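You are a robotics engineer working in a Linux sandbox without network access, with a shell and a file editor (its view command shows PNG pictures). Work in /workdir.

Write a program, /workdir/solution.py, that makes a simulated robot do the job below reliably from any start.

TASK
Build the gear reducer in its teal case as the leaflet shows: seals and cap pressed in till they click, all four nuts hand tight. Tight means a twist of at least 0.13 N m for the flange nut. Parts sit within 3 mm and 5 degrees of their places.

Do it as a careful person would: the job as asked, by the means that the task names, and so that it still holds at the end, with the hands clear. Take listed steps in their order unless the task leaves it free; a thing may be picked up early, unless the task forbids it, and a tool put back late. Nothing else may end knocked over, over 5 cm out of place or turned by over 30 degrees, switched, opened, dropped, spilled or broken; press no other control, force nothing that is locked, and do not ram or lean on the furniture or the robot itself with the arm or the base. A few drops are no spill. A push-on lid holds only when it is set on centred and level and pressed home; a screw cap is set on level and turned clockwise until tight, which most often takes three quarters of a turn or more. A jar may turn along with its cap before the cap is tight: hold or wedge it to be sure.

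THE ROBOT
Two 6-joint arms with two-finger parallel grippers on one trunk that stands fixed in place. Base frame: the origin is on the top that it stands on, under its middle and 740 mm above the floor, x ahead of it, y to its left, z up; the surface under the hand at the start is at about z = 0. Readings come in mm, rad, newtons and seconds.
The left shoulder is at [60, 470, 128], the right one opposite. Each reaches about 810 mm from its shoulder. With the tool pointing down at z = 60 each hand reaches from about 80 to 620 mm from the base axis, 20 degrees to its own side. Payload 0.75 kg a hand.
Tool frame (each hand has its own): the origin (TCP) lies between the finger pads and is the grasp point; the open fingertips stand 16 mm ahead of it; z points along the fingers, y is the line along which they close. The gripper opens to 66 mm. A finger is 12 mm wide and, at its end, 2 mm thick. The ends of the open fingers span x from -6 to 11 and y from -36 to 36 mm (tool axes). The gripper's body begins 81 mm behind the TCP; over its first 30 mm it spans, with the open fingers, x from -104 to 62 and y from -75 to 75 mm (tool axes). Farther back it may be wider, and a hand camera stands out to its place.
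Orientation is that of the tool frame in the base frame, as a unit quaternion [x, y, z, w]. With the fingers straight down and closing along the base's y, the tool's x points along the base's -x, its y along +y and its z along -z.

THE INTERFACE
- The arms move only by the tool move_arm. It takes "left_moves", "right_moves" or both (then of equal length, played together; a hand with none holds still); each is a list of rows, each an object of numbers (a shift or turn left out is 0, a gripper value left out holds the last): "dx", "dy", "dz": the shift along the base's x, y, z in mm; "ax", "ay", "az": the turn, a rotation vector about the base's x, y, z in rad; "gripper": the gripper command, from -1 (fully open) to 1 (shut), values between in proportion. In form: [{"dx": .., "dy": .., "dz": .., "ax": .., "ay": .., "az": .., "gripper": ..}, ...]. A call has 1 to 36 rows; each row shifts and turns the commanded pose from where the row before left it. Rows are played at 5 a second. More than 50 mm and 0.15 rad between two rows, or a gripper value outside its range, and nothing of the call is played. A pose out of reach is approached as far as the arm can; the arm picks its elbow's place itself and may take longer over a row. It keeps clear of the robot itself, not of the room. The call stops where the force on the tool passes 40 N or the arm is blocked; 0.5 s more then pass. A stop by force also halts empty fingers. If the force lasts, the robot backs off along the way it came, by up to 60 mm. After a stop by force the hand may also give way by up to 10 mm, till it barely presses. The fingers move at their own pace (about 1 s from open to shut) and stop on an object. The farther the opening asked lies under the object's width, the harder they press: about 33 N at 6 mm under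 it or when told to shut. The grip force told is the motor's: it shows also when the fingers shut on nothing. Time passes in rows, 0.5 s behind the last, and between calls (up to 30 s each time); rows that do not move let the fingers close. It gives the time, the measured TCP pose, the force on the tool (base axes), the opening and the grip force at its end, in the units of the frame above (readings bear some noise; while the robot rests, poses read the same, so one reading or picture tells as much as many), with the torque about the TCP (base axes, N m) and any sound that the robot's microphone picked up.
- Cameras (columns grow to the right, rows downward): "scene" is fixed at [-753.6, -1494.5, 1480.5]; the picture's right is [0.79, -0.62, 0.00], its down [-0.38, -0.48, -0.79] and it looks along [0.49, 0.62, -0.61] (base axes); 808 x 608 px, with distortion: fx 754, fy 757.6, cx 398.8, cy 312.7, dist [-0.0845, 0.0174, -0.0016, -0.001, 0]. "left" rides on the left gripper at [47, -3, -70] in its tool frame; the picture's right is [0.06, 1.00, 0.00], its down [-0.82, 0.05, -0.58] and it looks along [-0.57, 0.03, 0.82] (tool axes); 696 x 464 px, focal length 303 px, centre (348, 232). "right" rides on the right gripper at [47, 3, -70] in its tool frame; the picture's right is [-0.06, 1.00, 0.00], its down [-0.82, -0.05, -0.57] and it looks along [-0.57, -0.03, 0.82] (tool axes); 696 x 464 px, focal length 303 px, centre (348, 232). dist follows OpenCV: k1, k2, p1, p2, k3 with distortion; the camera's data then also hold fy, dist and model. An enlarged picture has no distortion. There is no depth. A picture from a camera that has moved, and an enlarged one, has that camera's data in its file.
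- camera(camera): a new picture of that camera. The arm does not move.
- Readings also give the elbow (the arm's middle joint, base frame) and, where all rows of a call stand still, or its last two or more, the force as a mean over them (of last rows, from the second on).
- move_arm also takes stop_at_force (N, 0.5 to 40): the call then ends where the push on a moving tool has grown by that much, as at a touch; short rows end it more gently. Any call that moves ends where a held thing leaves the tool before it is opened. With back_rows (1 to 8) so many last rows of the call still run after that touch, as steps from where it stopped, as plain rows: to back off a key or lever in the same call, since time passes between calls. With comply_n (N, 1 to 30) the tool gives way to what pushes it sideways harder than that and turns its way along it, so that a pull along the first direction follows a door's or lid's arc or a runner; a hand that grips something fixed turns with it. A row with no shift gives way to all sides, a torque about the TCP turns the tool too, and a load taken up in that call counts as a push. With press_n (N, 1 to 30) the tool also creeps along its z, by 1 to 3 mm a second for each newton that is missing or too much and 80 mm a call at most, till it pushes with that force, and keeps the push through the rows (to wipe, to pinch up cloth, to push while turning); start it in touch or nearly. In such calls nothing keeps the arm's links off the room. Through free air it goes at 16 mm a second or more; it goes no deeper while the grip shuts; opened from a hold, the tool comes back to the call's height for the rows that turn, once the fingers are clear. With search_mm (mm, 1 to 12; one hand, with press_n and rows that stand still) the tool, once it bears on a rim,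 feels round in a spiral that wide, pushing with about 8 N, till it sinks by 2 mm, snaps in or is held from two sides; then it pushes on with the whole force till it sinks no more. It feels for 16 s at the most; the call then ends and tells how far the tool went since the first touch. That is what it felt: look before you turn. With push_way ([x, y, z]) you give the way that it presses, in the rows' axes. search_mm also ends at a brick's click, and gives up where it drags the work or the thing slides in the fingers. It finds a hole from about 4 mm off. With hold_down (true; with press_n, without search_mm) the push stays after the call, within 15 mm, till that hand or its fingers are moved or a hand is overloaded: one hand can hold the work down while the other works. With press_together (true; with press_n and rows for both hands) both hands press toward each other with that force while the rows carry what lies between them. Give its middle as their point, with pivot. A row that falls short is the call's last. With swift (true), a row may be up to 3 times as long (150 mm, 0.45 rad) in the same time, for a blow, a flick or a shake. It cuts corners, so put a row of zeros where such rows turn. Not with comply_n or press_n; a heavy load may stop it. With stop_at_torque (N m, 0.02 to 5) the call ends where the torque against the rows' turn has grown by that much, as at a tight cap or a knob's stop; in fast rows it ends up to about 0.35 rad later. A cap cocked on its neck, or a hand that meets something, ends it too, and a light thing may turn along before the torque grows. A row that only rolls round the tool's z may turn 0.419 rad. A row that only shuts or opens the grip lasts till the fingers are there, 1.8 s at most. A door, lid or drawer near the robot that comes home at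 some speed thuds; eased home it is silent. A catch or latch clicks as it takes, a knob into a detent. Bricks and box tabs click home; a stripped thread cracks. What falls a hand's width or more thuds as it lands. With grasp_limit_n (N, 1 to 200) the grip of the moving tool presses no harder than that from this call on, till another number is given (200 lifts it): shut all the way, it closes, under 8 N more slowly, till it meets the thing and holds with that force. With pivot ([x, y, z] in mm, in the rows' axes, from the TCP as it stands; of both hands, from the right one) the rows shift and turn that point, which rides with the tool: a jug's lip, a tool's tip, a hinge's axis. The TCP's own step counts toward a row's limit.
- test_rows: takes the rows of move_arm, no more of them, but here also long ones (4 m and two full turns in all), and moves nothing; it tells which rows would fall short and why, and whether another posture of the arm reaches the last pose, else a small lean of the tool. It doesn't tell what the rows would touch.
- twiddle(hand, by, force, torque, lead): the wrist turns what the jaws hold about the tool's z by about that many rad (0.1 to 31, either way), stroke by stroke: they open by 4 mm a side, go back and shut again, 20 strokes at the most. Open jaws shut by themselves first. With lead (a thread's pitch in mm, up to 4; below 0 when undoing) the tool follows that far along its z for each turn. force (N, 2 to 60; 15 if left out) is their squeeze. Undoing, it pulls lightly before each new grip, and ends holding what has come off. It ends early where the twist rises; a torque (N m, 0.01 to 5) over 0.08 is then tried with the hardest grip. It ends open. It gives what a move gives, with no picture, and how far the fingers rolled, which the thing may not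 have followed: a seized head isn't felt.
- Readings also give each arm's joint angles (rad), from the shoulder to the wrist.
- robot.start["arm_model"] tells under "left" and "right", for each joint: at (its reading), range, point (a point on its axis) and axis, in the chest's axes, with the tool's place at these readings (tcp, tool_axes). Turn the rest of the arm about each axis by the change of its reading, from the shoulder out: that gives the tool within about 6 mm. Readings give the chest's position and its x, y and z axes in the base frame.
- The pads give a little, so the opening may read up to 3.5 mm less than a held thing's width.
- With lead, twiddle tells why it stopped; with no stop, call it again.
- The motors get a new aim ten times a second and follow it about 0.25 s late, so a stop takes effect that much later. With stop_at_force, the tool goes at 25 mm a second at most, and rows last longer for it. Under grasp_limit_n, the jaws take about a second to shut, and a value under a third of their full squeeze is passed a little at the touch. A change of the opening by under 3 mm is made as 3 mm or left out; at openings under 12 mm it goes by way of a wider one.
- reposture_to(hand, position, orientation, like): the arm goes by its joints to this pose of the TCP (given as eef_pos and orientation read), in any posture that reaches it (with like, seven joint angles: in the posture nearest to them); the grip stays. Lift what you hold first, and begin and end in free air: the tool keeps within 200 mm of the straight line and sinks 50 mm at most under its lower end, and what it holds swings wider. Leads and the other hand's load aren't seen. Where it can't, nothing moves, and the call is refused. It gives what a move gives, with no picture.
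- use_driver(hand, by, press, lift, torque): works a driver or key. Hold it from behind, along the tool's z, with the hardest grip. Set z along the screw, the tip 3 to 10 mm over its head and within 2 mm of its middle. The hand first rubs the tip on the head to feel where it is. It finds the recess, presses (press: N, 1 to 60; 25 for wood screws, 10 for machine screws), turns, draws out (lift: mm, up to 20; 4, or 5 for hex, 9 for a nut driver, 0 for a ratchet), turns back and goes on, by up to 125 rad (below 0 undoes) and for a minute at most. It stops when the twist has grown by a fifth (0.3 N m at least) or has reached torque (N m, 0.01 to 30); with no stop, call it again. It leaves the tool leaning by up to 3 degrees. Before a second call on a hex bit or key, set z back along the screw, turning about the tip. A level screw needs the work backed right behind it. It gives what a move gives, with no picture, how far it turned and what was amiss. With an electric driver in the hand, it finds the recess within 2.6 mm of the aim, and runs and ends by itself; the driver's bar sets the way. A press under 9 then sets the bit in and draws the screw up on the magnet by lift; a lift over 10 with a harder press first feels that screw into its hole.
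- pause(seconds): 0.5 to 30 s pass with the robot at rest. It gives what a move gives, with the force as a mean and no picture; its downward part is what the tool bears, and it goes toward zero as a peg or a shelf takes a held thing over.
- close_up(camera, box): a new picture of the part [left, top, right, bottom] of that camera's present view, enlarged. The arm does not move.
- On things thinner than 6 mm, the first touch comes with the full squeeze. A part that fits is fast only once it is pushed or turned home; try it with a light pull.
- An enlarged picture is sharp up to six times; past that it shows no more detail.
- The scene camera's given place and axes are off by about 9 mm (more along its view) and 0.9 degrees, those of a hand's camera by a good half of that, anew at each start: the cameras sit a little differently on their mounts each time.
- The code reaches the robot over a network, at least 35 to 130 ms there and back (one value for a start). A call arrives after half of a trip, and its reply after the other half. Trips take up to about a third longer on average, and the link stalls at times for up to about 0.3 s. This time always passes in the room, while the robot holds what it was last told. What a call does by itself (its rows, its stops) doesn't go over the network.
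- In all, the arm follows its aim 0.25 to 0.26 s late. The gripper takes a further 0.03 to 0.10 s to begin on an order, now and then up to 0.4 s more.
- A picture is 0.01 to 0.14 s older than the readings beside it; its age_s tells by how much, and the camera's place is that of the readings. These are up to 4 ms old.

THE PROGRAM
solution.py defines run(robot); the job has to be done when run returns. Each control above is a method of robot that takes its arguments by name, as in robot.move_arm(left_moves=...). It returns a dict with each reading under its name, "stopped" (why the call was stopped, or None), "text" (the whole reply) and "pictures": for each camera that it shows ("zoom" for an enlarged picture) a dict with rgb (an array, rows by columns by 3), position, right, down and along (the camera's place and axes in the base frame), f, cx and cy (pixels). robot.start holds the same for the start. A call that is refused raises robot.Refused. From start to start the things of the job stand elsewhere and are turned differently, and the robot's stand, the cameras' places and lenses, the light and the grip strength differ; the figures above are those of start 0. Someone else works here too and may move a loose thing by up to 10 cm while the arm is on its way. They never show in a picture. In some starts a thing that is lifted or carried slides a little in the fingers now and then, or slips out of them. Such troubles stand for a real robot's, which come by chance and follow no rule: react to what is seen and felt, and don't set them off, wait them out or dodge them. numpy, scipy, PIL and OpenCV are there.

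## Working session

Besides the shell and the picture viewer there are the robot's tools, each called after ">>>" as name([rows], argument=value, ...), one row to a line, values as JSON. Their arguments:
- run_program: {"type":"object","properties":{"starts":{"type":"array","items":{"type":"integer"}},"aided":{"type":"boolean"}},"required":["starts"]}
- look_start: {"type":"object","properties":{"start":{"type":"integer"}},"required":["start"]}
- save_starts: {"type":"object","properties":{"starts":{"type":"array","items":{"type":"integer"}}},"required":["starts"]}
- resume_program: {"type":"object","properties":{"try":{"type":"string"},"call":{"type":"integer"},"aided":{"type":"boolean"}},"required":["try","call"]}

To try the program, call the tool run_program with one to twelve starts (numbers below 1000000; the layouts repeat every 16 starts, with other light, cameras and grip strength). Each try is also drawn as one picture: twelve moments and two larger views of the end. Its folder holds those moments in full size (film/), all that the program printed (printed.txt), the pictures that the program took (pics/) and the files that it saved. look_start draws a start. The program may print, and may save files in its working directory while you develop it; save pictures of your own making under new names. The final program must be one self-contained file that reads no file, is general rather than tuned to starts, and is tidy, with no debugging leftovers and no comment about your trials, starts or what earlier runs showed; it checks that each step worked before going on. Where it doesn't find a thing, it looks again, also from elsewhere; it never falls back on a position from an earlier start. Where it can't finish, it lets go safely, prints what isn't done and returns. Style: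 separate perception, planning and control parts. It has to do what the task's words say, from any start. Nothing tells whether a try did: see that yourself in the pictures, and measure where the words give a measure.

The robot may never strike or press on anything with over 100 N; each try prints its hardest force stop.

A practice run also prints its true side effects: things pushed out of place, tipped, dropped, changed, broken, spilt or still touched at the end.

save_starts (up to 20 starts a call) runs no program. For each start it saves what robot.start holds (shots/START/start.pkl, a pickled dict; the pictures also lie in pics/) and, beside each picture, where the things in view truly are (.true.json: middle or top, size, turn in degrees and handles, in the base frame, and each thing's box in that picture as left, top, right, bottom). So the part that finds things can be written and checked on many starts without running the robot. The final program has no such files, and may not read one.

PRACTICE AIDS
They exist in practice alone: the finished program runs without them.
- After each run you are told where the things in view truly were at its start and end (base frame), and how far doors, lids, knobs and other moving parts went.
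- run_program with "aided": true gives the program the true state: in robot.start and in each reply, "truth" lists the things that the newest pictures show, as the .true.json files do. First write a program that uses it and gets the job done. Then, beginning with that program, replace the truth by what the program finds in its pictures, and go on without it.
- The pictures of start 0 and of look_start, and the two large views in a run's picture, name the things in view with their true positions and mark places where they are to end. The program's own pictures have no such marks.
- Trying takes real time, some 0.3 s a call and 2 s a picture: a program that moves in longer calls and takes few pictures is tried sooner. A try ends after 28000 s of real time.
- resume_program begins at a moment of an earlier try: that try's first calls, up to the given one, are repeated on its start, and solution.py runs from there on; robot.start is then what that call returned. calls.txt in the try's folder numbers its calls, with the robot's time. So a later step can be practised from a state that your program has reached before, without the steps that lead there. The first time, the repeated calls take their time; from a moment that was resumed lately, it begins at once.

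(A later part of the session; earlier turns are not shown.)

```bash
cd /workdir; cat src/n_job.py; cat src/h_plan.py
```

```text
# ======================================================================================
# CONTROL: the leaflet's steps
# ======================================================================================

ATTEMPTS = 8
MESHING = tuple(np.array([0, 0.5, 0.25, -0.25]) * 2 * np.pi / PINION.fold)
KEYING = tuple(rad([0, 0, 3, -3, 6, -6]))
NUT_TRAVEL = 7.5                # how far a nut's thread takes it down


@dataclass
class Step:
    """A part and its seat, which is given in the case's frame."""
    name: str
    part: Part
    seat: Seat
    spans: tuple = ()           # the openings at which the fingertips can press on it
    clicks: bool = False


def at(y, z, x=0.0):
    return pose([x, y, z])


STEPS = [
    Step("large bearing in the case", LARGE_BEARING, Seat(at(OUTPUT, 17), (6.9,), 3), (36,)),
    Step("layshaft's bearing in the case", SMALL_BEARING, Seat(at(LAY, 17), (6.9,), 3), (24, 16)),
    Step("pinion's bearing in the case", SMALL_BEARING, Seat(at(INPUT, 17), (6.9,), 3), (24, 16)),
    Step("hollow shaft", HOLLOW_SHAFT, Seat(at(OUTPUT, 18), (11,))),
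    Step("wheel", WHEEL, Seat(at(OUTPUT, 32), (74, 19), keyed=True, hosts=(HOLLOW_SHAFT,), twists=KEYING)),
    Step("sleeve", SLEEVE, Seat(at(OUTPUT, 58), (48,), 2, hosts=(HOLLOW_SHAFT,))),
    Step("layshaft", LAYSHAFT, Seat(at(LAY, 18), (13, 10), twists=MESHING)),
    Step("input pinion", PINION, Seat(at(INPUT, 18), (16, 10), twists=MESHING)),
    Step("gasket", GASKET, Seat(at(0, 67.5), release=37.5, keyed=True, by_eye=True)),
    Step("cover", COVER, Seat(at(0, 69.5), (33.5, 5.5), keyed=True, hosts=(LAYSHAFT, PINION, GASKET))),
    Step("large bearing in the cover", LARGE_BEARING, Seat(at(OUTPUT, 75.5), (30.5,), 12, hosts=(COVER,)), (36,)),
    Step("layshaft's bearing in the cover", SMALL_BEARING, Seat(at(LAY, 75.5), (17,), 12, hosts=(COVER,)), (22,)),
    Step("pinion's bearing in the cover", SMALL_BEARING, Seat(at(INPUT, 75.5), (46.5,), 12, hosts=(COVER,)), (22,)),
    Step("small seal", SMALL_SEAL, Seat(at(INPUT, 86.5), (35.5,), 3, hosts=(COVER,)), (24,), clicks=True),
    Step("cap", CAP, Seat(at(LAY, 86.5), release=3.5, hosts=(COVER,), by_eye=True), (16,), clicks=True),
    Step("large seal", LARGE_SEAL, Seat(at(OUTPUT, 87.5), (18.5,), 2, hosts=(COVER,)), (35,), clicks=True),
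    *(Step(f"nut {number}", NUT, Seat(at(y, 85.5, x), (17.5,), NUT_TRAVEL, hosts=(COVER,)))
      for number, (x, y) in enumerate(STUDS, 1)),
]


class Job:
    """Works through the steps, checks each one and mends what went wrong."""

    def __init__(self, robot):
        self.cell, self.bench = Cell(robot), None
        self.todo, self.surveys = list(STEPS), 0

    def _take_stock(self, views):
        take_stock(views, self.bench, [step.part for step in self.todo], [arm.shoulder for arm in self.cell.arms.values()])
        self.surveys += 1
        note("STOCK", [(item.part.name, item.place.round().tolist(), np.round(getattr(item, "why", 0), 2).tolist()) for item in self.bench.loose])

    def look_round(self):
        views = self.cell.look_round()
        robot = [Item(MAST, pose([-10, 0, 0]))] + [Item(PEDESTAL, pose(arm.shoulder * (1, 1, 0))) for arm in self.cell.arms.values()]
        self.bench = Bench(self.cell.case, robot)
        self._take_stock(views)

    def look_again(self):
        self._take_stock(self.cell.sweep_again(self.surveys))

    def _seat(self, step):
        """A step's seat in the base frame."""
        frame = self.bench.case.pose @ step.seat.pose
        if step.part is WHEEL:
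            shaft = self.bench.fitted_one(HOLLOW_SHAFT)
            find_key(self.cell, shaft)
            frame[:3, :3] = shaft.pose[:3, :3]
        hosts = tuple(item for item in self.bench.fitted if item.part in step.seat.hosts)
        return replace(step.seat, pose=frame, hosts=hosts)

    def _reach_for(self, part, seat):
        """A hand that stands over a part of this kind and has a way to move it."""
        items = [item for item in self.bench.loose if item.part is part]
        items = [item for item in items if self.bench.on_case(item)] or items
        for _ in range(3):
            hold = plan_move(self.bench, self.cell.arms, items, seat)
            if hold is None:
                raise Missing(f"no {part.name} is within reach")
            note("PLAN", part.name, hold.item.place, hold.side, hold.grip.toll, np.degrees([hold.lean, hold.taken, hold.set_down]), round(hold.merit), hold.seat is seat)
            carrier, items = Carrier(self.cell, self.bench, hold), [hold.item]
            if carrier.approach():
                break
        return carrier

    def _move_part(self, carrier):
        """Carries out one move. A part that does not go in twice is put back."""
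        carrier.pick()
        for last in (False, True):
            try:
                carrier.insert()
                return carrier.let_go()
            except Slipped:
                raise
            except Trouble:
                if last:
                    carrier.put_back()
                    raise
                carrier.hand.rise(max(10.0, carrier.seat.entry + 20 - carrier.height))

    def _fetch(self, part, seat):
        """Brings a part to a seat, by way of the table if no hand can do it in one move."""
        for _ in range(3):
            carrier = self._reach_for(part, seat)
            try:
                self._move_part(carrier)
            except Slipped:
                self.bench.loose.remove(carrier.item)
                carrier.hand.grip(carrier.grip.width + 6)
                carrier.hand.rise(max(20.0, CLEAR_LEVEL - carrier.hand.aim[2, 3]))
                raise
            if carrier.seat is seat:
                self.bench.loose.remove(carrier.item)
                return carrier.item
        raise Trouble(f"the {part.name} does not get to its place")

    def _is_home(self, step, item, seen):
        miss = difference(seen, item.pose)
        if step.part is GASKET:
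            return length(miss[:2]) < 2 and miss[2] < 25
        return length(miss[:2]) < 2 and miss[2] < 2.4 and length(miss[3:5]) < rad(4.2)

    def _secure(self, step, item, seat, clicks):
        """Presses or screws a part home as far as it needs that. Gives whether it is home, and where it was last seen."""
        pressed = None
        for force in (14, 20, 28, None):
            seen = inspect(self.cell, self.bench, item, seat.entry)
            if seen is None or length((seen - item.pose)[:2, 3]) > 2.5:
                return False, seen
            if step.part is NUT:
                if seen[2, 3] > item.place[2] + seat.entry - 3:
                    return False, seen
                item.pose[:3, :3] = turn(heading(seen[:3, 0]) * Z)
                if force and Fastener(self.cell, self.bench, item, float(np.clip(seen[2, 3] - item.place[2], 0, NUT_TRAVEL))).run():
                    seen = inspect(self.cell, self.bench, item, seat.entry)
                    return seen is not None and seen[2, 3] < item.place[2] + 3, seen
            elif not step.clicks and self._is_home(step, item, seen):
                return True, seen
            elif force and step.spans:
                pressed = press(self.cell, self.bench, item, step.spans, 35 if step.clicks else force, pressed)
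                if step.clicks and self.cell.link.clicks > clicks:
                    return True, seen
            else:
                break
        return False, seen

    def _attempt(self, step, clicks):
        """One go at a step. Tells whether its part is home."""
        seat = self._seat(step)
        try:
            item = self._fetch(step.part, seat)
        except Slipped as trouble:
            print(f"{step.name}: {trouble}")
            item = Item(step.part, seat.pose.copy())
        self.bench.fitted.append(item)
        home, seen = False, None
        try:
            home, seen = self._secure(step, item, seat, clicks)
        finally:
            if not home:
                self.bench.fitted.remove(item)
        if home:
            return True
        if seen is None:
            raise Missing(f"the {step.part.name} is not in its place")
        self.bench.loose.append(Item(step.part, seen))
        return False

    def do(self, step):
        clicks = self.cell.link.clicks
        for _ in range(ATTEMPTS):
            try:
                if self._attempt(step, clicks):
                    return
            except Trouble as trouble:
                print(f"{step.name}: {trouble}")
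                note("TROUBLE", repr(trouble))
                if isinstance(trouble, Missing):
                    self.look_again()
        raise Hopeless(f"the {step.part.name} could not be fitted")

    def build(self):
        if self.bench is None:
            self.look_round()
        while self.todo:
            note(begin(self))
            self.do(self.todo[0])
            del self.todo[0]

    def stand_clear(self):
        for hand in (self.cell.active, *self.cell.hands.values()):
            try:
                self.cell.park(hand)
            except Trouble as trouble:
                print(trouble)


def run(robot):
    job = Job(robot)
    try:
        job.build()
    except (Trouble, Hopeless) as reason:
        print(f"Stopped: {reason}. Not done: {', '.join(step.name for step in job.todo)}.")
    else:
        print("The gear reducer is built.")
    job.stand_clear()

# ======================================================================================
# PLANNING: tool poses and reach
# ======================================================================================

SIDES = {"left": 1, "right": -1}


def tool_axes(facing, lean=0.0):
    """A tool that points down, its camera looking towards 'facing' and its tip leaning that way."""
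    return turn(facing * Z) @ turn(-lean * Y) @ TOOL_DOWN


def elbow_room(arm, tool):
    """How far an elbow may still swing out to the left, where the wall is."""
    q = arm.solve(tool)
    elbow = arm.shoulder[1] + arm.upper * np.sin(q[1] + arm.crook) * np.sin(q[0])
    return abs(arm.shoulder[1]) + 30 - elbow


def reachable(arm, tool, spare=20.0):
    """Whether an arm takes a pose with length to spare, inside its ranges, clear of its shoulder and with its elbow in."""
    if arm.stretch(tool) < spare:
        return False
    q = arm.solve(tool)
    in_range = (q > arm.low + 0.15).all() and (q < arm.high - 0.15).all() and abs(q[3]) < 1.2 and q[4] > 0.25
    body = carry(tool, [0, 0, -95]) - arm.shoulder
    apart = body[2] > 85 or length(body[:2]) > (156 if abs(q[5]) < 0.2 else 190)
    return in_range and apart and elbow_room(arm, tool) > 0


def within_reach(arm, tool, spare=14.0, point=(0, 0, 0)):
    """A tool swung about one of its points as far as the arm's reach and its elbow ask."""
    axis = np.cross(radial(heading(tool[:3, 3] - arm.shoulder)), Z)
    for _ in range(90):
        way = 1 if arm.stretch(tool) < spare else -1 if elbow_room(arm, tool) < -5 else 0
        if not way:
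            break
        tool = turned_about(tool, carry(tool, point), way * rad(0.5) * axis)
    return tool


def viewpoint(hand, target, distance, swing=0.0, lean=0.0):
    """A tool pose from which the camera sees a target clear of the fingers."""
    mount = hand.calibration.mount(hand.camera)
    local = mount[:3, 3] + distance * np.array([-np.sin(rad(17)), 0, np.cos(rad(17))])
    outward = heading(target - hand.arm.shoulder)
    axes = tool_axes(outward + swing, lean)
    for _ in range(30):
        if hand.arm.stretch(pose(target - axes @ local, axes)) >= 20:
            break
        axes = turn(rad(2) * np.cross(radial(outward), Z)) @ axes
    return pose(target - axes @ local, axes)


# ======================================================================================
# PLANNING: grasps
# ======================================================================================

LEANS = rad([0, 4, -4, 8, -8, 12, -12, 16, -16, 20, -20, 25, -25, 30, -30])
STEEP_LEANS = rad([35, -35, 40, -40, 45, -45, 50, -50, 55, -55, 60, -60, 65, -65])
FACINGS = rad(np.arange(0, 360, 10))
AMPLE = 8 * np.log(12)          # the merit of a pose with room all round


def box_points(low, high, pitch):
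    grids = np.meshgrid(*(np.linspace(a, b, int((b - a) / pitch) + 2) for a, b in zip(low, high)))
    points = np.stack(grids, -1).reshape(-1, 3)
    return points[((points == low) | (points == high)).any(1)]


def finger_points():
    """Points on a finger, with y counted from its pad."""
    layers = []
    for z in np.r_[TIP:-30:-4, -34:-81:-9]:
        low, high = (np.interp(-z, [-TIP, 20, 50], edge) for edge in ([-2.5, -16, -26], [9, 14, 17]))
        layers.append(box_points((low, 0, z), (high, min(42, 2 + 0.575 * (TIP - z)), z), 6 if z > -30 else 10))
    return np.unique(np.vstack(layers), axis=0)


FINGER_POINTS = finger_points()
BODY_POINTS = np.vstack([box_points((-25, -75, -111), (35, 75, -81), 11), box_points((42, -15, -100), (66, 15, -66), 9),
                         box_points((-104, -22, -140), (-55, 22, -92), 11), box_points((-40, -40, -230), (40, 40, -130), 30)])


def hand_points(opening):
    return np.vstack([(FINGER_POINTS + opening / 2 * Y) * (1, side, 1) for side in (1, -1)] + [BODY_POINTS])


def grasp_pose(grip, facing, lean):
    """The tool's pose in the frame of the part that it grips."""
    axes, depth = tool_axes(facing, lean), (grip.high - grip.low) / 2
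    middle = np.r_[grip.centre, grip.low + depth] + grip.aside * axes[:, 1]
    return pose(middle - axes @ [PAD, 0, TIP - depth], axes)


@dataclass
class Seat:
    """Where a part is to go."""
    pose: np.ndarray
    rims: tuple = ()            # the heights above it at which the part may catch on its way down
    release: float = 0.0        # the fingers get no farther than this above it
    keyed: bool = False         # whether the part's turn about its axis matters
    hosts: tuple = ()           # things that the fingertips may touch
    twists: tuple = (0.0,)      # turns to try where it catches
    by_eye: bool = False        # whether the part is centred by eye and let fall, not felt in

    @property
    def entry(self):
        return max(self.rims + (self.release,))


@dataclass
class Hold:
    """How a hand takes a part to a seat: the tool's facing in the part's frame at the pick and at the seat."""
    item: Item
    seat: Seat
    side: str
    grip: Grip
    lean: float
    taken: float
    set_down: float
    merit: float

    @property
    def grasp(self):
        return grasp_pose(self.grip, self.taken, self.lean)


def lean_toll(lean):
    return 10 * abs(lean) + 6 * lean ** 2


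def rate_tool(arm, tool, rise, points, clearance):
    """The merit of working at a tool pose that is reached from so far above."""
    if not (reachable(arm, tool, 18) and reachable(arm, raised(tool, rise), 12)):
        return -np.inf
    points = carry(tool, points)
    room = clearance(points)
    if room < 1.0 or points[:, 2].min() < -1.0:
        return -np.inf
    return (8 * np.log(room) - 0.12 * max(0.0, 50 - arm.stretch(tool)) - 0.8 * arm.solve(tool)[5] ** 2
            - lean_toll(np.pi - lean_of(tool)))


def ways_to_take(item, grip):
    """The leans and the facings, in the part's frame, at which a grip can be used."""
    if item.upright:
        return LEANS, np.array(grip.facings) if grip.facings else FACINGS
    return np.r_[LEANS, STEEP_LEANS], heading(item.pose[2, :3]) + np.array([0, np.pi])


def plan_hold(bench, arms, item, seat):
    """The best way for one hand to take a part to a seat, or None."""
    at_pick, at_seat = bench.clearance([item]), bench.clearance([item, *seat.hosts])
    best = None
    for grip in item.part.grips:
        opened, loosened = hand_points(grip.width + 2 * grip.room), hand_points(grip.width + 3)
        leans, takes = ways_to_take(item, grip)
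        sets = takes if seat.keyed else FACINGS
        for lean in leans:
            if best and best.merit > 2 * AMPLE - grip.toll - (1 + item.upright) * lean_toll(lean):
                break
            if not item.upright and item.part.distance(carry(grasp_pose(grip, 0, lean), loosened)).min() < 0.5:
                continue
            for side, arm in arms.items():
                picked = np.array([rate_tool(arm, item.pose @ grasp_pose(grip, facing, lean), 25, opened, at_pick)
                                   for facing in takes])
                if not np.isfinite(picked).any():
                    continue
                placed = np.array([rate_tool(arm, raised(seat.pose, seat.release) @ grasp_pose(grip, facing, lean),
                                             seat.entry - seat.release + 10, loosened, at_seat) for facing in sets])
                take, put = ((picked + placed).argmax(),) * 2 if seat.keyed else (picked.argmax(), placed.argmax())
                merit = picked[take] + placed[put] - grip.toll
                if np.isfinite(merit) and (best is None or merit > best.merit):
                    best = Hold(item, seat, side, grip, lean, takes[take], sets[put], merit)
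    return best


def best_of(holds):
    return max(filter(None, holds), key=lambda hold: hold.merit, default=None)


def plan_relay(bench, arms, item, seat):
    """The best way to stand a part on a spot of the table from which it can be taken to a seat, or None."""
    between = np.array([250.0, 0.3 * item.place[1], 0])
    spots, holds = [], []
    for place in sorted(bench.free_spots(item), key=lambda place: length(place - between)):
        if all(length(place - spot) > 55 for spot in spots):
            spots.append(place)
    for place in spots[:20]:
        for spin in rad([0, 90, 180, 270] if seat.keyed else [0]):
            rest = pose(place, turn(spin * Z))
            hold = plan_hold(bench, arms, item, Seat(rest, release=-1.0, keyed=seat.keyed))
            onward = hold and plan_hold(bench, arms, Item(item.part, rest), seat)
            if onward:
                hold.merit += onward.merit
                holds.append(hold)
        if len(holds) >= 4:
            break
    return best_of(holds)


def plan_move(bench, arms, items, seat):
    """The next move that brings one of some like parts to a seat or nearer to it, or None."""
    return (best_of(plan_hold(bench, arms, item, seat) for item in items)
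            or best_of(plan_relay(bench, arms, item, seat) for item in items))


def plan_press(bench, arms, item, spans, avoid=None):
    """A hand, its pose and its opening for pressing on a part's top with both fingertips, or None.

    The fingers keep away from the closing line of the pose 'avoid' where they can.
    """
    clearance, best, best_merit = bench.clearance([item]), None, -np.inf
    for span in spans:
        points, grip = hand_points(span), Grip(span, item.part.height, item.part.height)
        for lean in LEANS:
            if best_merit > AMPLE - 4 * lean_toll(lean):
                break
            for side, arm in arms.items():
                for facing in FACINGS:
                    tool = item.pose @ raised(grasp_pose(grip, facing, lean), 5 * abs(np.sin(lean)))
                    merit = rate_tool(arm, tool, 20, points, clearance) - 3 * lean_toll(lean)
                    merit -= 0 if avoid is None else 6 * abs(avoid[:3, 1] @ tool[:3, 1])
                    if merit > best_merit:
                        best, best_merit = (side, tool, span), merit
    return best


def plan_strokes(arms, foot):
    """The hand, its lean and the half angle of its strokes for turning a nut that stands at this point, or None."""
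    for lean, half in rad([(0, 120), (0, 90)] + [(lean, 60) for lean in range(0, 32, 2)]):
        for side, arm in sorted(arms.items(), key=lambda entry: length(foot - entry[1].shoulder)):
            facings = heading(foot - arm.shoulder) + np.array([-half, 0, half + 0.2])
            if all(reachable(arm, pose(foot) @ grasp_pose(NUT.grips[0], facing, lean), 10) for facing in facings):
                return side, lean, half
    return None
```

```bash
cd /workdir; cat src/g_scene.py src/g_survey.py
```

```text
# ======================================================================================
# PERCEPTION: colours and the case
# ======================================================================================

TABLE_TINT = np.float32([0.13, 0.33])


def tints(view):
    """A view's cues with the table's brightness taken as 0 and the colour cast taken out."""
    sample = view.cues[::4, ::4][view.hidden[::4, ::4] == 0]
    table = TABLE_TINT
    for width in (0.2, 0.1, 0.07):
        near = sample[(abs(sample[:, 1:] - table) < width).all(1) & (sample[:, 0] > 4.0)]
        if len(near) < 50:
            return view.cues - np.float32([4.9, 0, 0])
        table = np.median(near[:, 1:], axis=0)
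    return view.cues - np.float32(np.r_[np.median(near[:, 0]), table - TABLE_TINT])


def blobs(mask):
    """The pixels of each connected patch of a mask, the largest first."""
    count, labels, stats, _ = cv2.connectedComponentsWithStats(mask.astype(np.uint8))
    order = 1 + np.argsort(-stats[1:, cv2.CC_STAT_AREA])
    return [np.argwhere(labels == label)[:, ::-1].astype(float) for label in order[:30]]


def spot_case(views):
    """Roughly where the case stands: its floor is the largest reddish patch."""
    best, best_area = None, 1500.0
    for view in views:
        tint = tints(view)
        for pixels in blobs((tint[..., 1] > 0.42) & (tint[..., 2] < 0.45) & (view.hidden == 0))[:1]:
            points = view.on_level(pixels, FLOOR)
            area = (view.depth(points) ** 3).sum() / view.f ** 2 / (view.eye[2] - FLOOR)
            if area > best_area:
                best, best_area = points.mean(0) * (1, 1, 0), area
    return best


def search_case(view, rough, spins, reach):
    """Fits the empty case in a view whose camera may be some degrees off."""
    starts = []
    for spin in spins:
        frame = best_shifts(view, empty_case, spun(rough, spin), reach, 3)[0]
        starts.append(fit_shape(view, empty_case, frame, spread(10, 3, spin=8), [7, 6, 4, 3]))
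    frame = max(starts, key=lambda fit: fit.matched).pose
    tilts = [nudged(frame, np.r_[0, 0, 0, tilt]) for tilt in 0.06 * np.array([0 * X, X, -X, Y, -Y])]
    fits = [fit_shape(view, empty_case, best_shifts(view, empty_case, tilted, 8, 2)[0], spread(10, 3), [5, 4, 3, 2, 1.5, 1, 1])
            for tilted in tilts]
    return max(fits, key=lambda fit: fit.matched)


def fit_fingers(view, reach):
    """Finds the hand's own fingers in its picture, as a pose of the tool."""
    def shape(_eye):
        return finger_outline(view.opening)

    view.hidden[:] = 0
    starts = [view.tool]
    if reach:
        starts = [best_shifts(view, shape, shifted(view.tool, depth * view.pose[:3, 2]), reach, 1)[0] for depth in (-8, 0, 8)]
    fits = [fit_shape(view, shape, start, spread(6, 0.4), [4, 3, 2, 1, 0.5, 0.5], faint=0.15) for start in starts]
    return max(fits, key=lambda fit: fit.matched)


# ======================================================================================
# PERCEPTION: measuring parts
# ======================================================================================

FINE_REACHES = [1.5, 1.0, 0.8, 0.6, 0.5]


def best_spin(view, shape, frame, period, count):
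    """Turns a shape about its axis to where its edges match best."""
    def score(turned):
        outline = seen_outline(view, shape, turned)
        return edge_score(view, outline, *view.normals(outline), 1.5) if len(outline) > 8 else -1

    return max((spun(frame, angle) for angle in (np.arange(count) / count - 0.5) * period), key=score)


def measure_on_table(view, item, reach):
    """Fits a part that stands within reach of where it is thought to be."""
    part, fits = item.part, []
    middle = carry(item.pose, 0.6 * part.height * Z)
    for frame in best_shifts(view, part, item.pose, reach, max(0.8, reach / 14), 3):
        seen = view.on_level(view.project(middle + frame[:3, 3] - item.place), middle[2])
        frame = shifted(item.pose, seen - middle)
        if part.fold > 1:
            frame = best_spin(view, part, frame, 2 * np.pi / part.fold, 8)
        reaches = [2.5] + FINE_REACHES if part.fold == 1 or not item.upright else FINE_REACHES
        fits.append(fit_shape(view, part, frame, spread(3, 0.3, 1.5, 5), reaches))
    best = max(fits, key=lambda fit: fit.matched)
    if part is WHEEL:
        best.pose = turned_to_keyway(view, best.pose)
    return best


def measure_in_hand(view, part, expected):
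    """Fits a held part. The pads let it slide along them and pitch, but hardly anything else."""
    axes, pads = np.kron(np.eye(2), view.tool[:3, :3]), carry(view.tool, [PAD, 0, TIP - 3])
    prior = np.diag(np.r_[2.5, 0.6, 2.5, rad([3.0 if part is GASKET else 1.0, 3.0, 2.0])] ** 2)
    lever = moved_origin(expected[:3, 3] - pads)
    prior = lever @ axes @ prior @ axes.T @ lever.T
    reaches = [3, 2] + FINE_REACHES if part.fold == 1 else FINE_REACHES
    fits = [fit_shape(view, part, expected, prior, reaches, start)
            for start in [expected] + best_shifts(view, part, expected, 7, 0.7, 2)]
    for pitch in rad([5, -5, 10, -10, 16, -16, 23, -23]):
        if max(fit.share for fit in fits) < 0.6:
            start = best_shifts(view, part, turned_about(expected, pads, pitch * view.tool[:3, 1]), 9, 0.7)[0]
            fits.append(fit_shape(view, part, start, prior, reaches))
    return max(fits, key=lambda fit: fit.matched)


def measure_on_case(view, part, shape, seat, highest):
    """Fits a part that has been set on its seat. It may stand too high, be cocked or lie off centre."""
    def starts():
        yield from (raised(seat, height) for height in np.arange(0, highest + 4, 3.5))
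        yield from (nudged(seat, np.r_[0.22 * part.radius * Z, 0.22 * way]) for way in radial(np.arange(6) * np.pi / 3))
        yield from best_shifts(view, shape, raised(seat, highest), 12, 1, 3)

    fits = []
    for start in starts():
        if part.fold > 1:
            start = best_spin(view, shape, start, 2 * np.pi / part.fold, 8)
        fits.append(fit_shape(view, shape, start, spread(0.7, 6, 4, 4), FINE_REACHES))
        if fits[-1].share > 0.7:
            break
    return max(fits, key=lambda fit: fit.share * np.sqrt(fit.matched))


def measure_key(view, shaft):
    """How clearly the hollow shaft's key shows, and the shaft's pose with its x through the key."""
    frame = fit_shape(view, HOLLOW_SHAFT, shaft, spread(1.5, 0.5, 1, 0.01), FINE_REACHES).pose
    angles = heading(carry(inverse(frame), view.eye)) + rad(np.arange(-52, 52.1, 0.5))
    scores = mark_scores(view, KEY, [spun(frame, angle) for angle in angles])
    return scores.max(), spun(shaft, angles[scores.argmax()])


def turned_to_keyway(view, wheel):
    """The wheel's pose turned tooth by tooth until its x lies in the keyway, if that shows clearly."""
    frames = [spun(wheel, tooth * 2 * np.pi / WHEEL.fold) for tooth in range(WHEEL.fold)]
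    scores = mark_scores(view, KEYWAY, frames)
    return frames[scores.argmax()] if scores.max() > 1.3 * np.sort(scores)[-4] else wheel


def measure_assembly(view, bench):
    """Where the case appears to be from the arm's present posture."""
    shape = bench.assembly(view.eye)
    lever = moved_origin(bench.case.place - view.tool[:3, 3])
    prior = lever @ spread(1.5, 0.3) @ lever.T
    return fit_shape(view, shape, bench.case.pose, prior, [3, 2, 1.5, 1, 0.7, 0.7])

# ======================================================================================
# PERCEPTION: finding the things on the bench
# ======================================================================================


DOUBTFUL, CERTAIN = 0.3, 0.7
# The plainest things are looked for first: the places that they take are closed to the others.
SEARCH_ORDER = [COVER, GASKET, WHEEL, CAP, LARGE_BEARING, SMALL_BEARING, LARGE_SEAL, SMALL_SEAL,
                LAYSHAFT, HOLLOW_SHAFT, PINION, SLEEVE, NUT]


def ramp(values, zero, one):
    return np.clip((values - zero) / (one - zero), 0, 1)


def colour_maps(view):
    """How much each pixel of a view is of each colour, from 0 to 255."""
    tint = tints(view)
    light, red, yellow = np.moveaxis(tint, -1, 0)
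    rough = cv2.GaussianBlur(abs(tint - cv2.GaussianBlur(tint, (0, 0), 3)).sum(-1), (0, 0), 2.5)
    maps = {"table": ramp(abs(red - 0.135), 0.09, 0.05) * ramp(abs(yellow - 0.335), 0.14, 0.08)
            * ramp(light, -0.9, -0.6) * ramp(rough, 0.16, 0.08),
            "red": cv2.dilate(ramp(red, 0.28, 0.45), np.ones((5, 5))),
            "green": cv2.dilate(ramp(red, -0.05, -0.18) * ramp(yellow, 0.25, 0.38), np.ones((5, 5))),
            "grey": cv2.dilate(ramp(yellow, 0.26, 0.16) * ramp(abs(red - 0.04), 0.14, 0.08) * ramp(light, -1.1, -0.7), np.ones((3, 3))),
            "yellow": ramp(yellow, 0.65, 0.85),
            "bronze": ramp(yellow, 0.38, 0.5) * ramp(red, -0.05, 0.05) * ramp(light, -0.8, -0.5),
            "teal": ramp(red, -0.15, -0.3) * ramp(yellow, 0.25, 0.1),
            "black": ramp(light, -0.6, -0.9) * ramp(yellow, 0.28, 0.2),
            "dim": ramp(light, -0.35, -0.75),
            "pale": ramp(yellow, 0.29, 0.23) * ramp(abs(red - 0.05), 0.08, 0.05) * ramp(light, -0.35, -0.15),
            "rough": ramp(rough, 0.07, 0.2)}
    return {name: cv2.pyrDown((255 * values).astype(np.uint8)) for name, values in maps.items()}


class Chart:
    """The bench as seen from straight above, put together from many views, for any height."""
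    CORNER, CELL, SHAPE = np.array([0.0, -620.0]), 2.0, (620, 370)

    def __init__(self, views):
        self.views, self.layers = views, {}
        self.colours = [colour_maps(view) for view in views]
        self.weights = []
        for view in views:
            pixels = np.stack(np.meshgrid(*(np.arange(0, size, 2) for size in view.hidden.shape[::-1])), -1)
            self.weights.append((view.shows(pixels) * np.maximum(-unit(view.ray(pixels))[..., 2], 0) ** 10).astype(np.float32))

    def place(self, cell):
        return np.r_[self.CORNER + self.CELL * np.asarray(cell), 0]

    def layer(self, colour, z):
        """How much of a colour lies on the level z. A half stands for what no view shows."""
        z = 8 * round(z / 8)
        if (colour, z) not in self.layers:
            total, weight = np.full(self.SHAPE, 0.0005, np.float32), np.full(self.SHAPE, 0.001, np.float32)
            for view, colours, weights in zip(self.views, self.colours, self.weights):
                lens = np.array([[view.f, 0, view.centre[0]], [0, view.f, view.centre[1]], [0, 0, 2]])
                warp = lens @ view.pose[:3, :3].T @ np.c_[self.CELL * X, self.CELL * Y, self.place((0, 0)) + z * Z - view.eye]
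                both = cv2.warpPerspective(np.dstack([weights * colours[colour] / 255, weights]), warp, self.SHAPE[::-1],
                                           flags=cv2.INTER_LINEAR | cv2.WARP_INVERSE_MAP)
                total, weight = total + both[..., 0], weight + both[..., 1]
            self.layers[colour, z] = (255 * total / weight).astype(np.uint8)
        return self.layers[colour, z]

    def match(self, swatches):
        """How well swatches fit at each cell, from 0 to 1."""
        score = 1.0
        for colour, points in swatches:
            total = np.zeros(self.SHAPE, np.float32)
            for point in points:
                slide = np.float32([[1, 0, -round(point[0] / self.CELL)], [0, 1, -round(point[1] / self.CELL)]])
                total += cv2.warpAffine(self.layer(colour.split()[-1], point[2]), slide, self.SHAPE[::-1],
                                        flags=cv2.INTER_NEAREST, borderValue=128)
            share = total / (255 * len(points))
            score = score * (0.05 + 0.95 * (1 - share if colour.startswith("not") else share))
        return score ** (1 / len(swatches))

    def bare_spots(self):
        """A grid of places, each with the radius of the bare table round it."""
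        bare = cv2.medianBlur(self.layer("table", 0), 7) > 140
        radius = cv2.distanceTransform(bare.astype(np.uint8), cv2.DIST_L2, 3) * self.CELL
        return [(self.place((column, row)), float(radius[row, column]))
                for row in range(0, self.SHAPE[0], 15) for column in range(0, self.SHAPE[1], 15)]

    def proposals(self, part, tilt):
        """The places where a part's colours fit best, as (score, pose)."""
        swatches = fallen_swatches(part) if tilt else part.swatches
        spins = np.arange(0, 360, 12) if tilt else np.arange(0, 360 / part.fold, 6) if part.fold in (1, 2) else [0]
        best, best_spin = np.zeros(self.SHAPE, np.float32), np.zeros(self.SHAPE)
        for spin in rad(spins):
            score = self.match([(colour, carry(part.resting(tilt, spin), points)) for colour, points in swatches])
            best_spin[score > best], best = spin, np.maximum(best, score)
        rows, columns = np.nonzero((best >= cv2.dilate(best, np.ones((15, 15)))) & (best > 0.5))
        order = np.argsort(-best[rows, columns])
        return [(float(best[row, column]), shifted(part.resting(tilt, best_spin[row, column]), self.place((column, row))))
                for row, column in zip(rows[order], columns[order])]


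def fallen_swatches(part):
    """A shaft that lies on its side covers the table along its axis and leaves it bare beside it."""
    heights = np.linspace(4, part.height - 4, 12)
    radii = [max(tube.outer for tube in part.pieces if tube.low - 3 <= z <= tube.high + 3) for z in heights]
    sides = np.array([[0, side * radius, z] for z, radius in zip(heights, radii) for side in (1, -1)])
    return [("not table", np.vstack([heights[:, None] * Z, sides * (1, 0.7, 1)])), ("rough", sides * (1, 0.9, 1)),
            ("not rough", np.array([-14 * Z, (part.height + 14) * Z])), ("table", sides[::2] + 12 * Y), ("table", sides[1::2] - 12 * Y)]


def clearest_views(views, bench, item):
    """The views that show most of a thing, and from nearest above."""
    def worth(view):
        points = item.hull[::3]
        shown = view.shows(view.project(points)) & ~bench.covers(points, view.eye)
        return (shown.mean() > 0.6) * shown.mean() ** 3 * view.f / length(item.place - view.eye) * unit(view.eye - item.place)[2] ** 2

    ranked = sorted(((worth(view), index) for index, view in enumerate(views)), reverse=True)
    return [views[index] for value, index in ranked[:3] if value > 0.4 * ranked[0][0] > 0]


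def confirm(views, bench, item):
    """Fits a thing's edges where it is thought to be. Gives how well they agree and its pose."""
    fits = [measure_on_table(view, item, 6) for view in clearest_views(views, bench, item)]
    if not fits:
        return 0.0, item.pose
    return np.mean([fit.share for fit in fits]), max(fits, key=lambda fit: fit.matched).pose


def find(chart, bench, part, within_reach_of):
    """The likeliest free place of a part, or None. Its colours propose places and its edges confirm one."""
    def candidates(tilt):
        for score, frame in chart.proposals(part, tilt):
            for ground in bench.grounds(part, frame):
                item = Item(part, raised(frame, ground))
                if min(length((item.place - shoulder)[:2]) for shoulder in within_reach_of) < 660 and bench.has_room_for(item):
                    yield score, item

    best, best_belief = None, DOUBTFUL
    for tilt in (0, *part.tumbles):
        for score, item in islice(candidates(tilt), 14):
            if best_belief > min(CERTAIN, score):
                break
            share, item.pose = confirm(chart.views, bench, item)
            item.why = (score, share)
            if score * share > best_belief:
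                best, best_belief = item, score * share
    return best


def take_stock(views, bench, wanted, shoulders):
    """Finds the wanted parts on the table anew, and the first time also the things that they must not be confused with."""
    chart = Chart(views)
    bench.loose = [item for item in bench.loose if bench.on_case(item)]
    bench.bare_spots = chart.bare_spots()
    for part in (RACK, LEAFLET):
        if not any(item.part is part for item in bench.fixtures):
            bench.fixtures += [Item(part, frame) for _, frame in chart.proposals(part, 0)[:1]]
    for part in SEARCH_ORDER:
        for _ in range(wanted.count(part) - sum(item.part is part for item in bench.loose)):
            item = find(chart, bench, part, shoulders)
            if item is None:
                break
            bench.loose.append(item)
            if part is GASKET and item.place[2] > TRAY.height / 2:
                bench.fixtures = [other for other in bench.fixtures if other.part is not TRAY]
                bench.fixtures.append(Item(TRAY, raised(item.pose, -item.place[2])))
```

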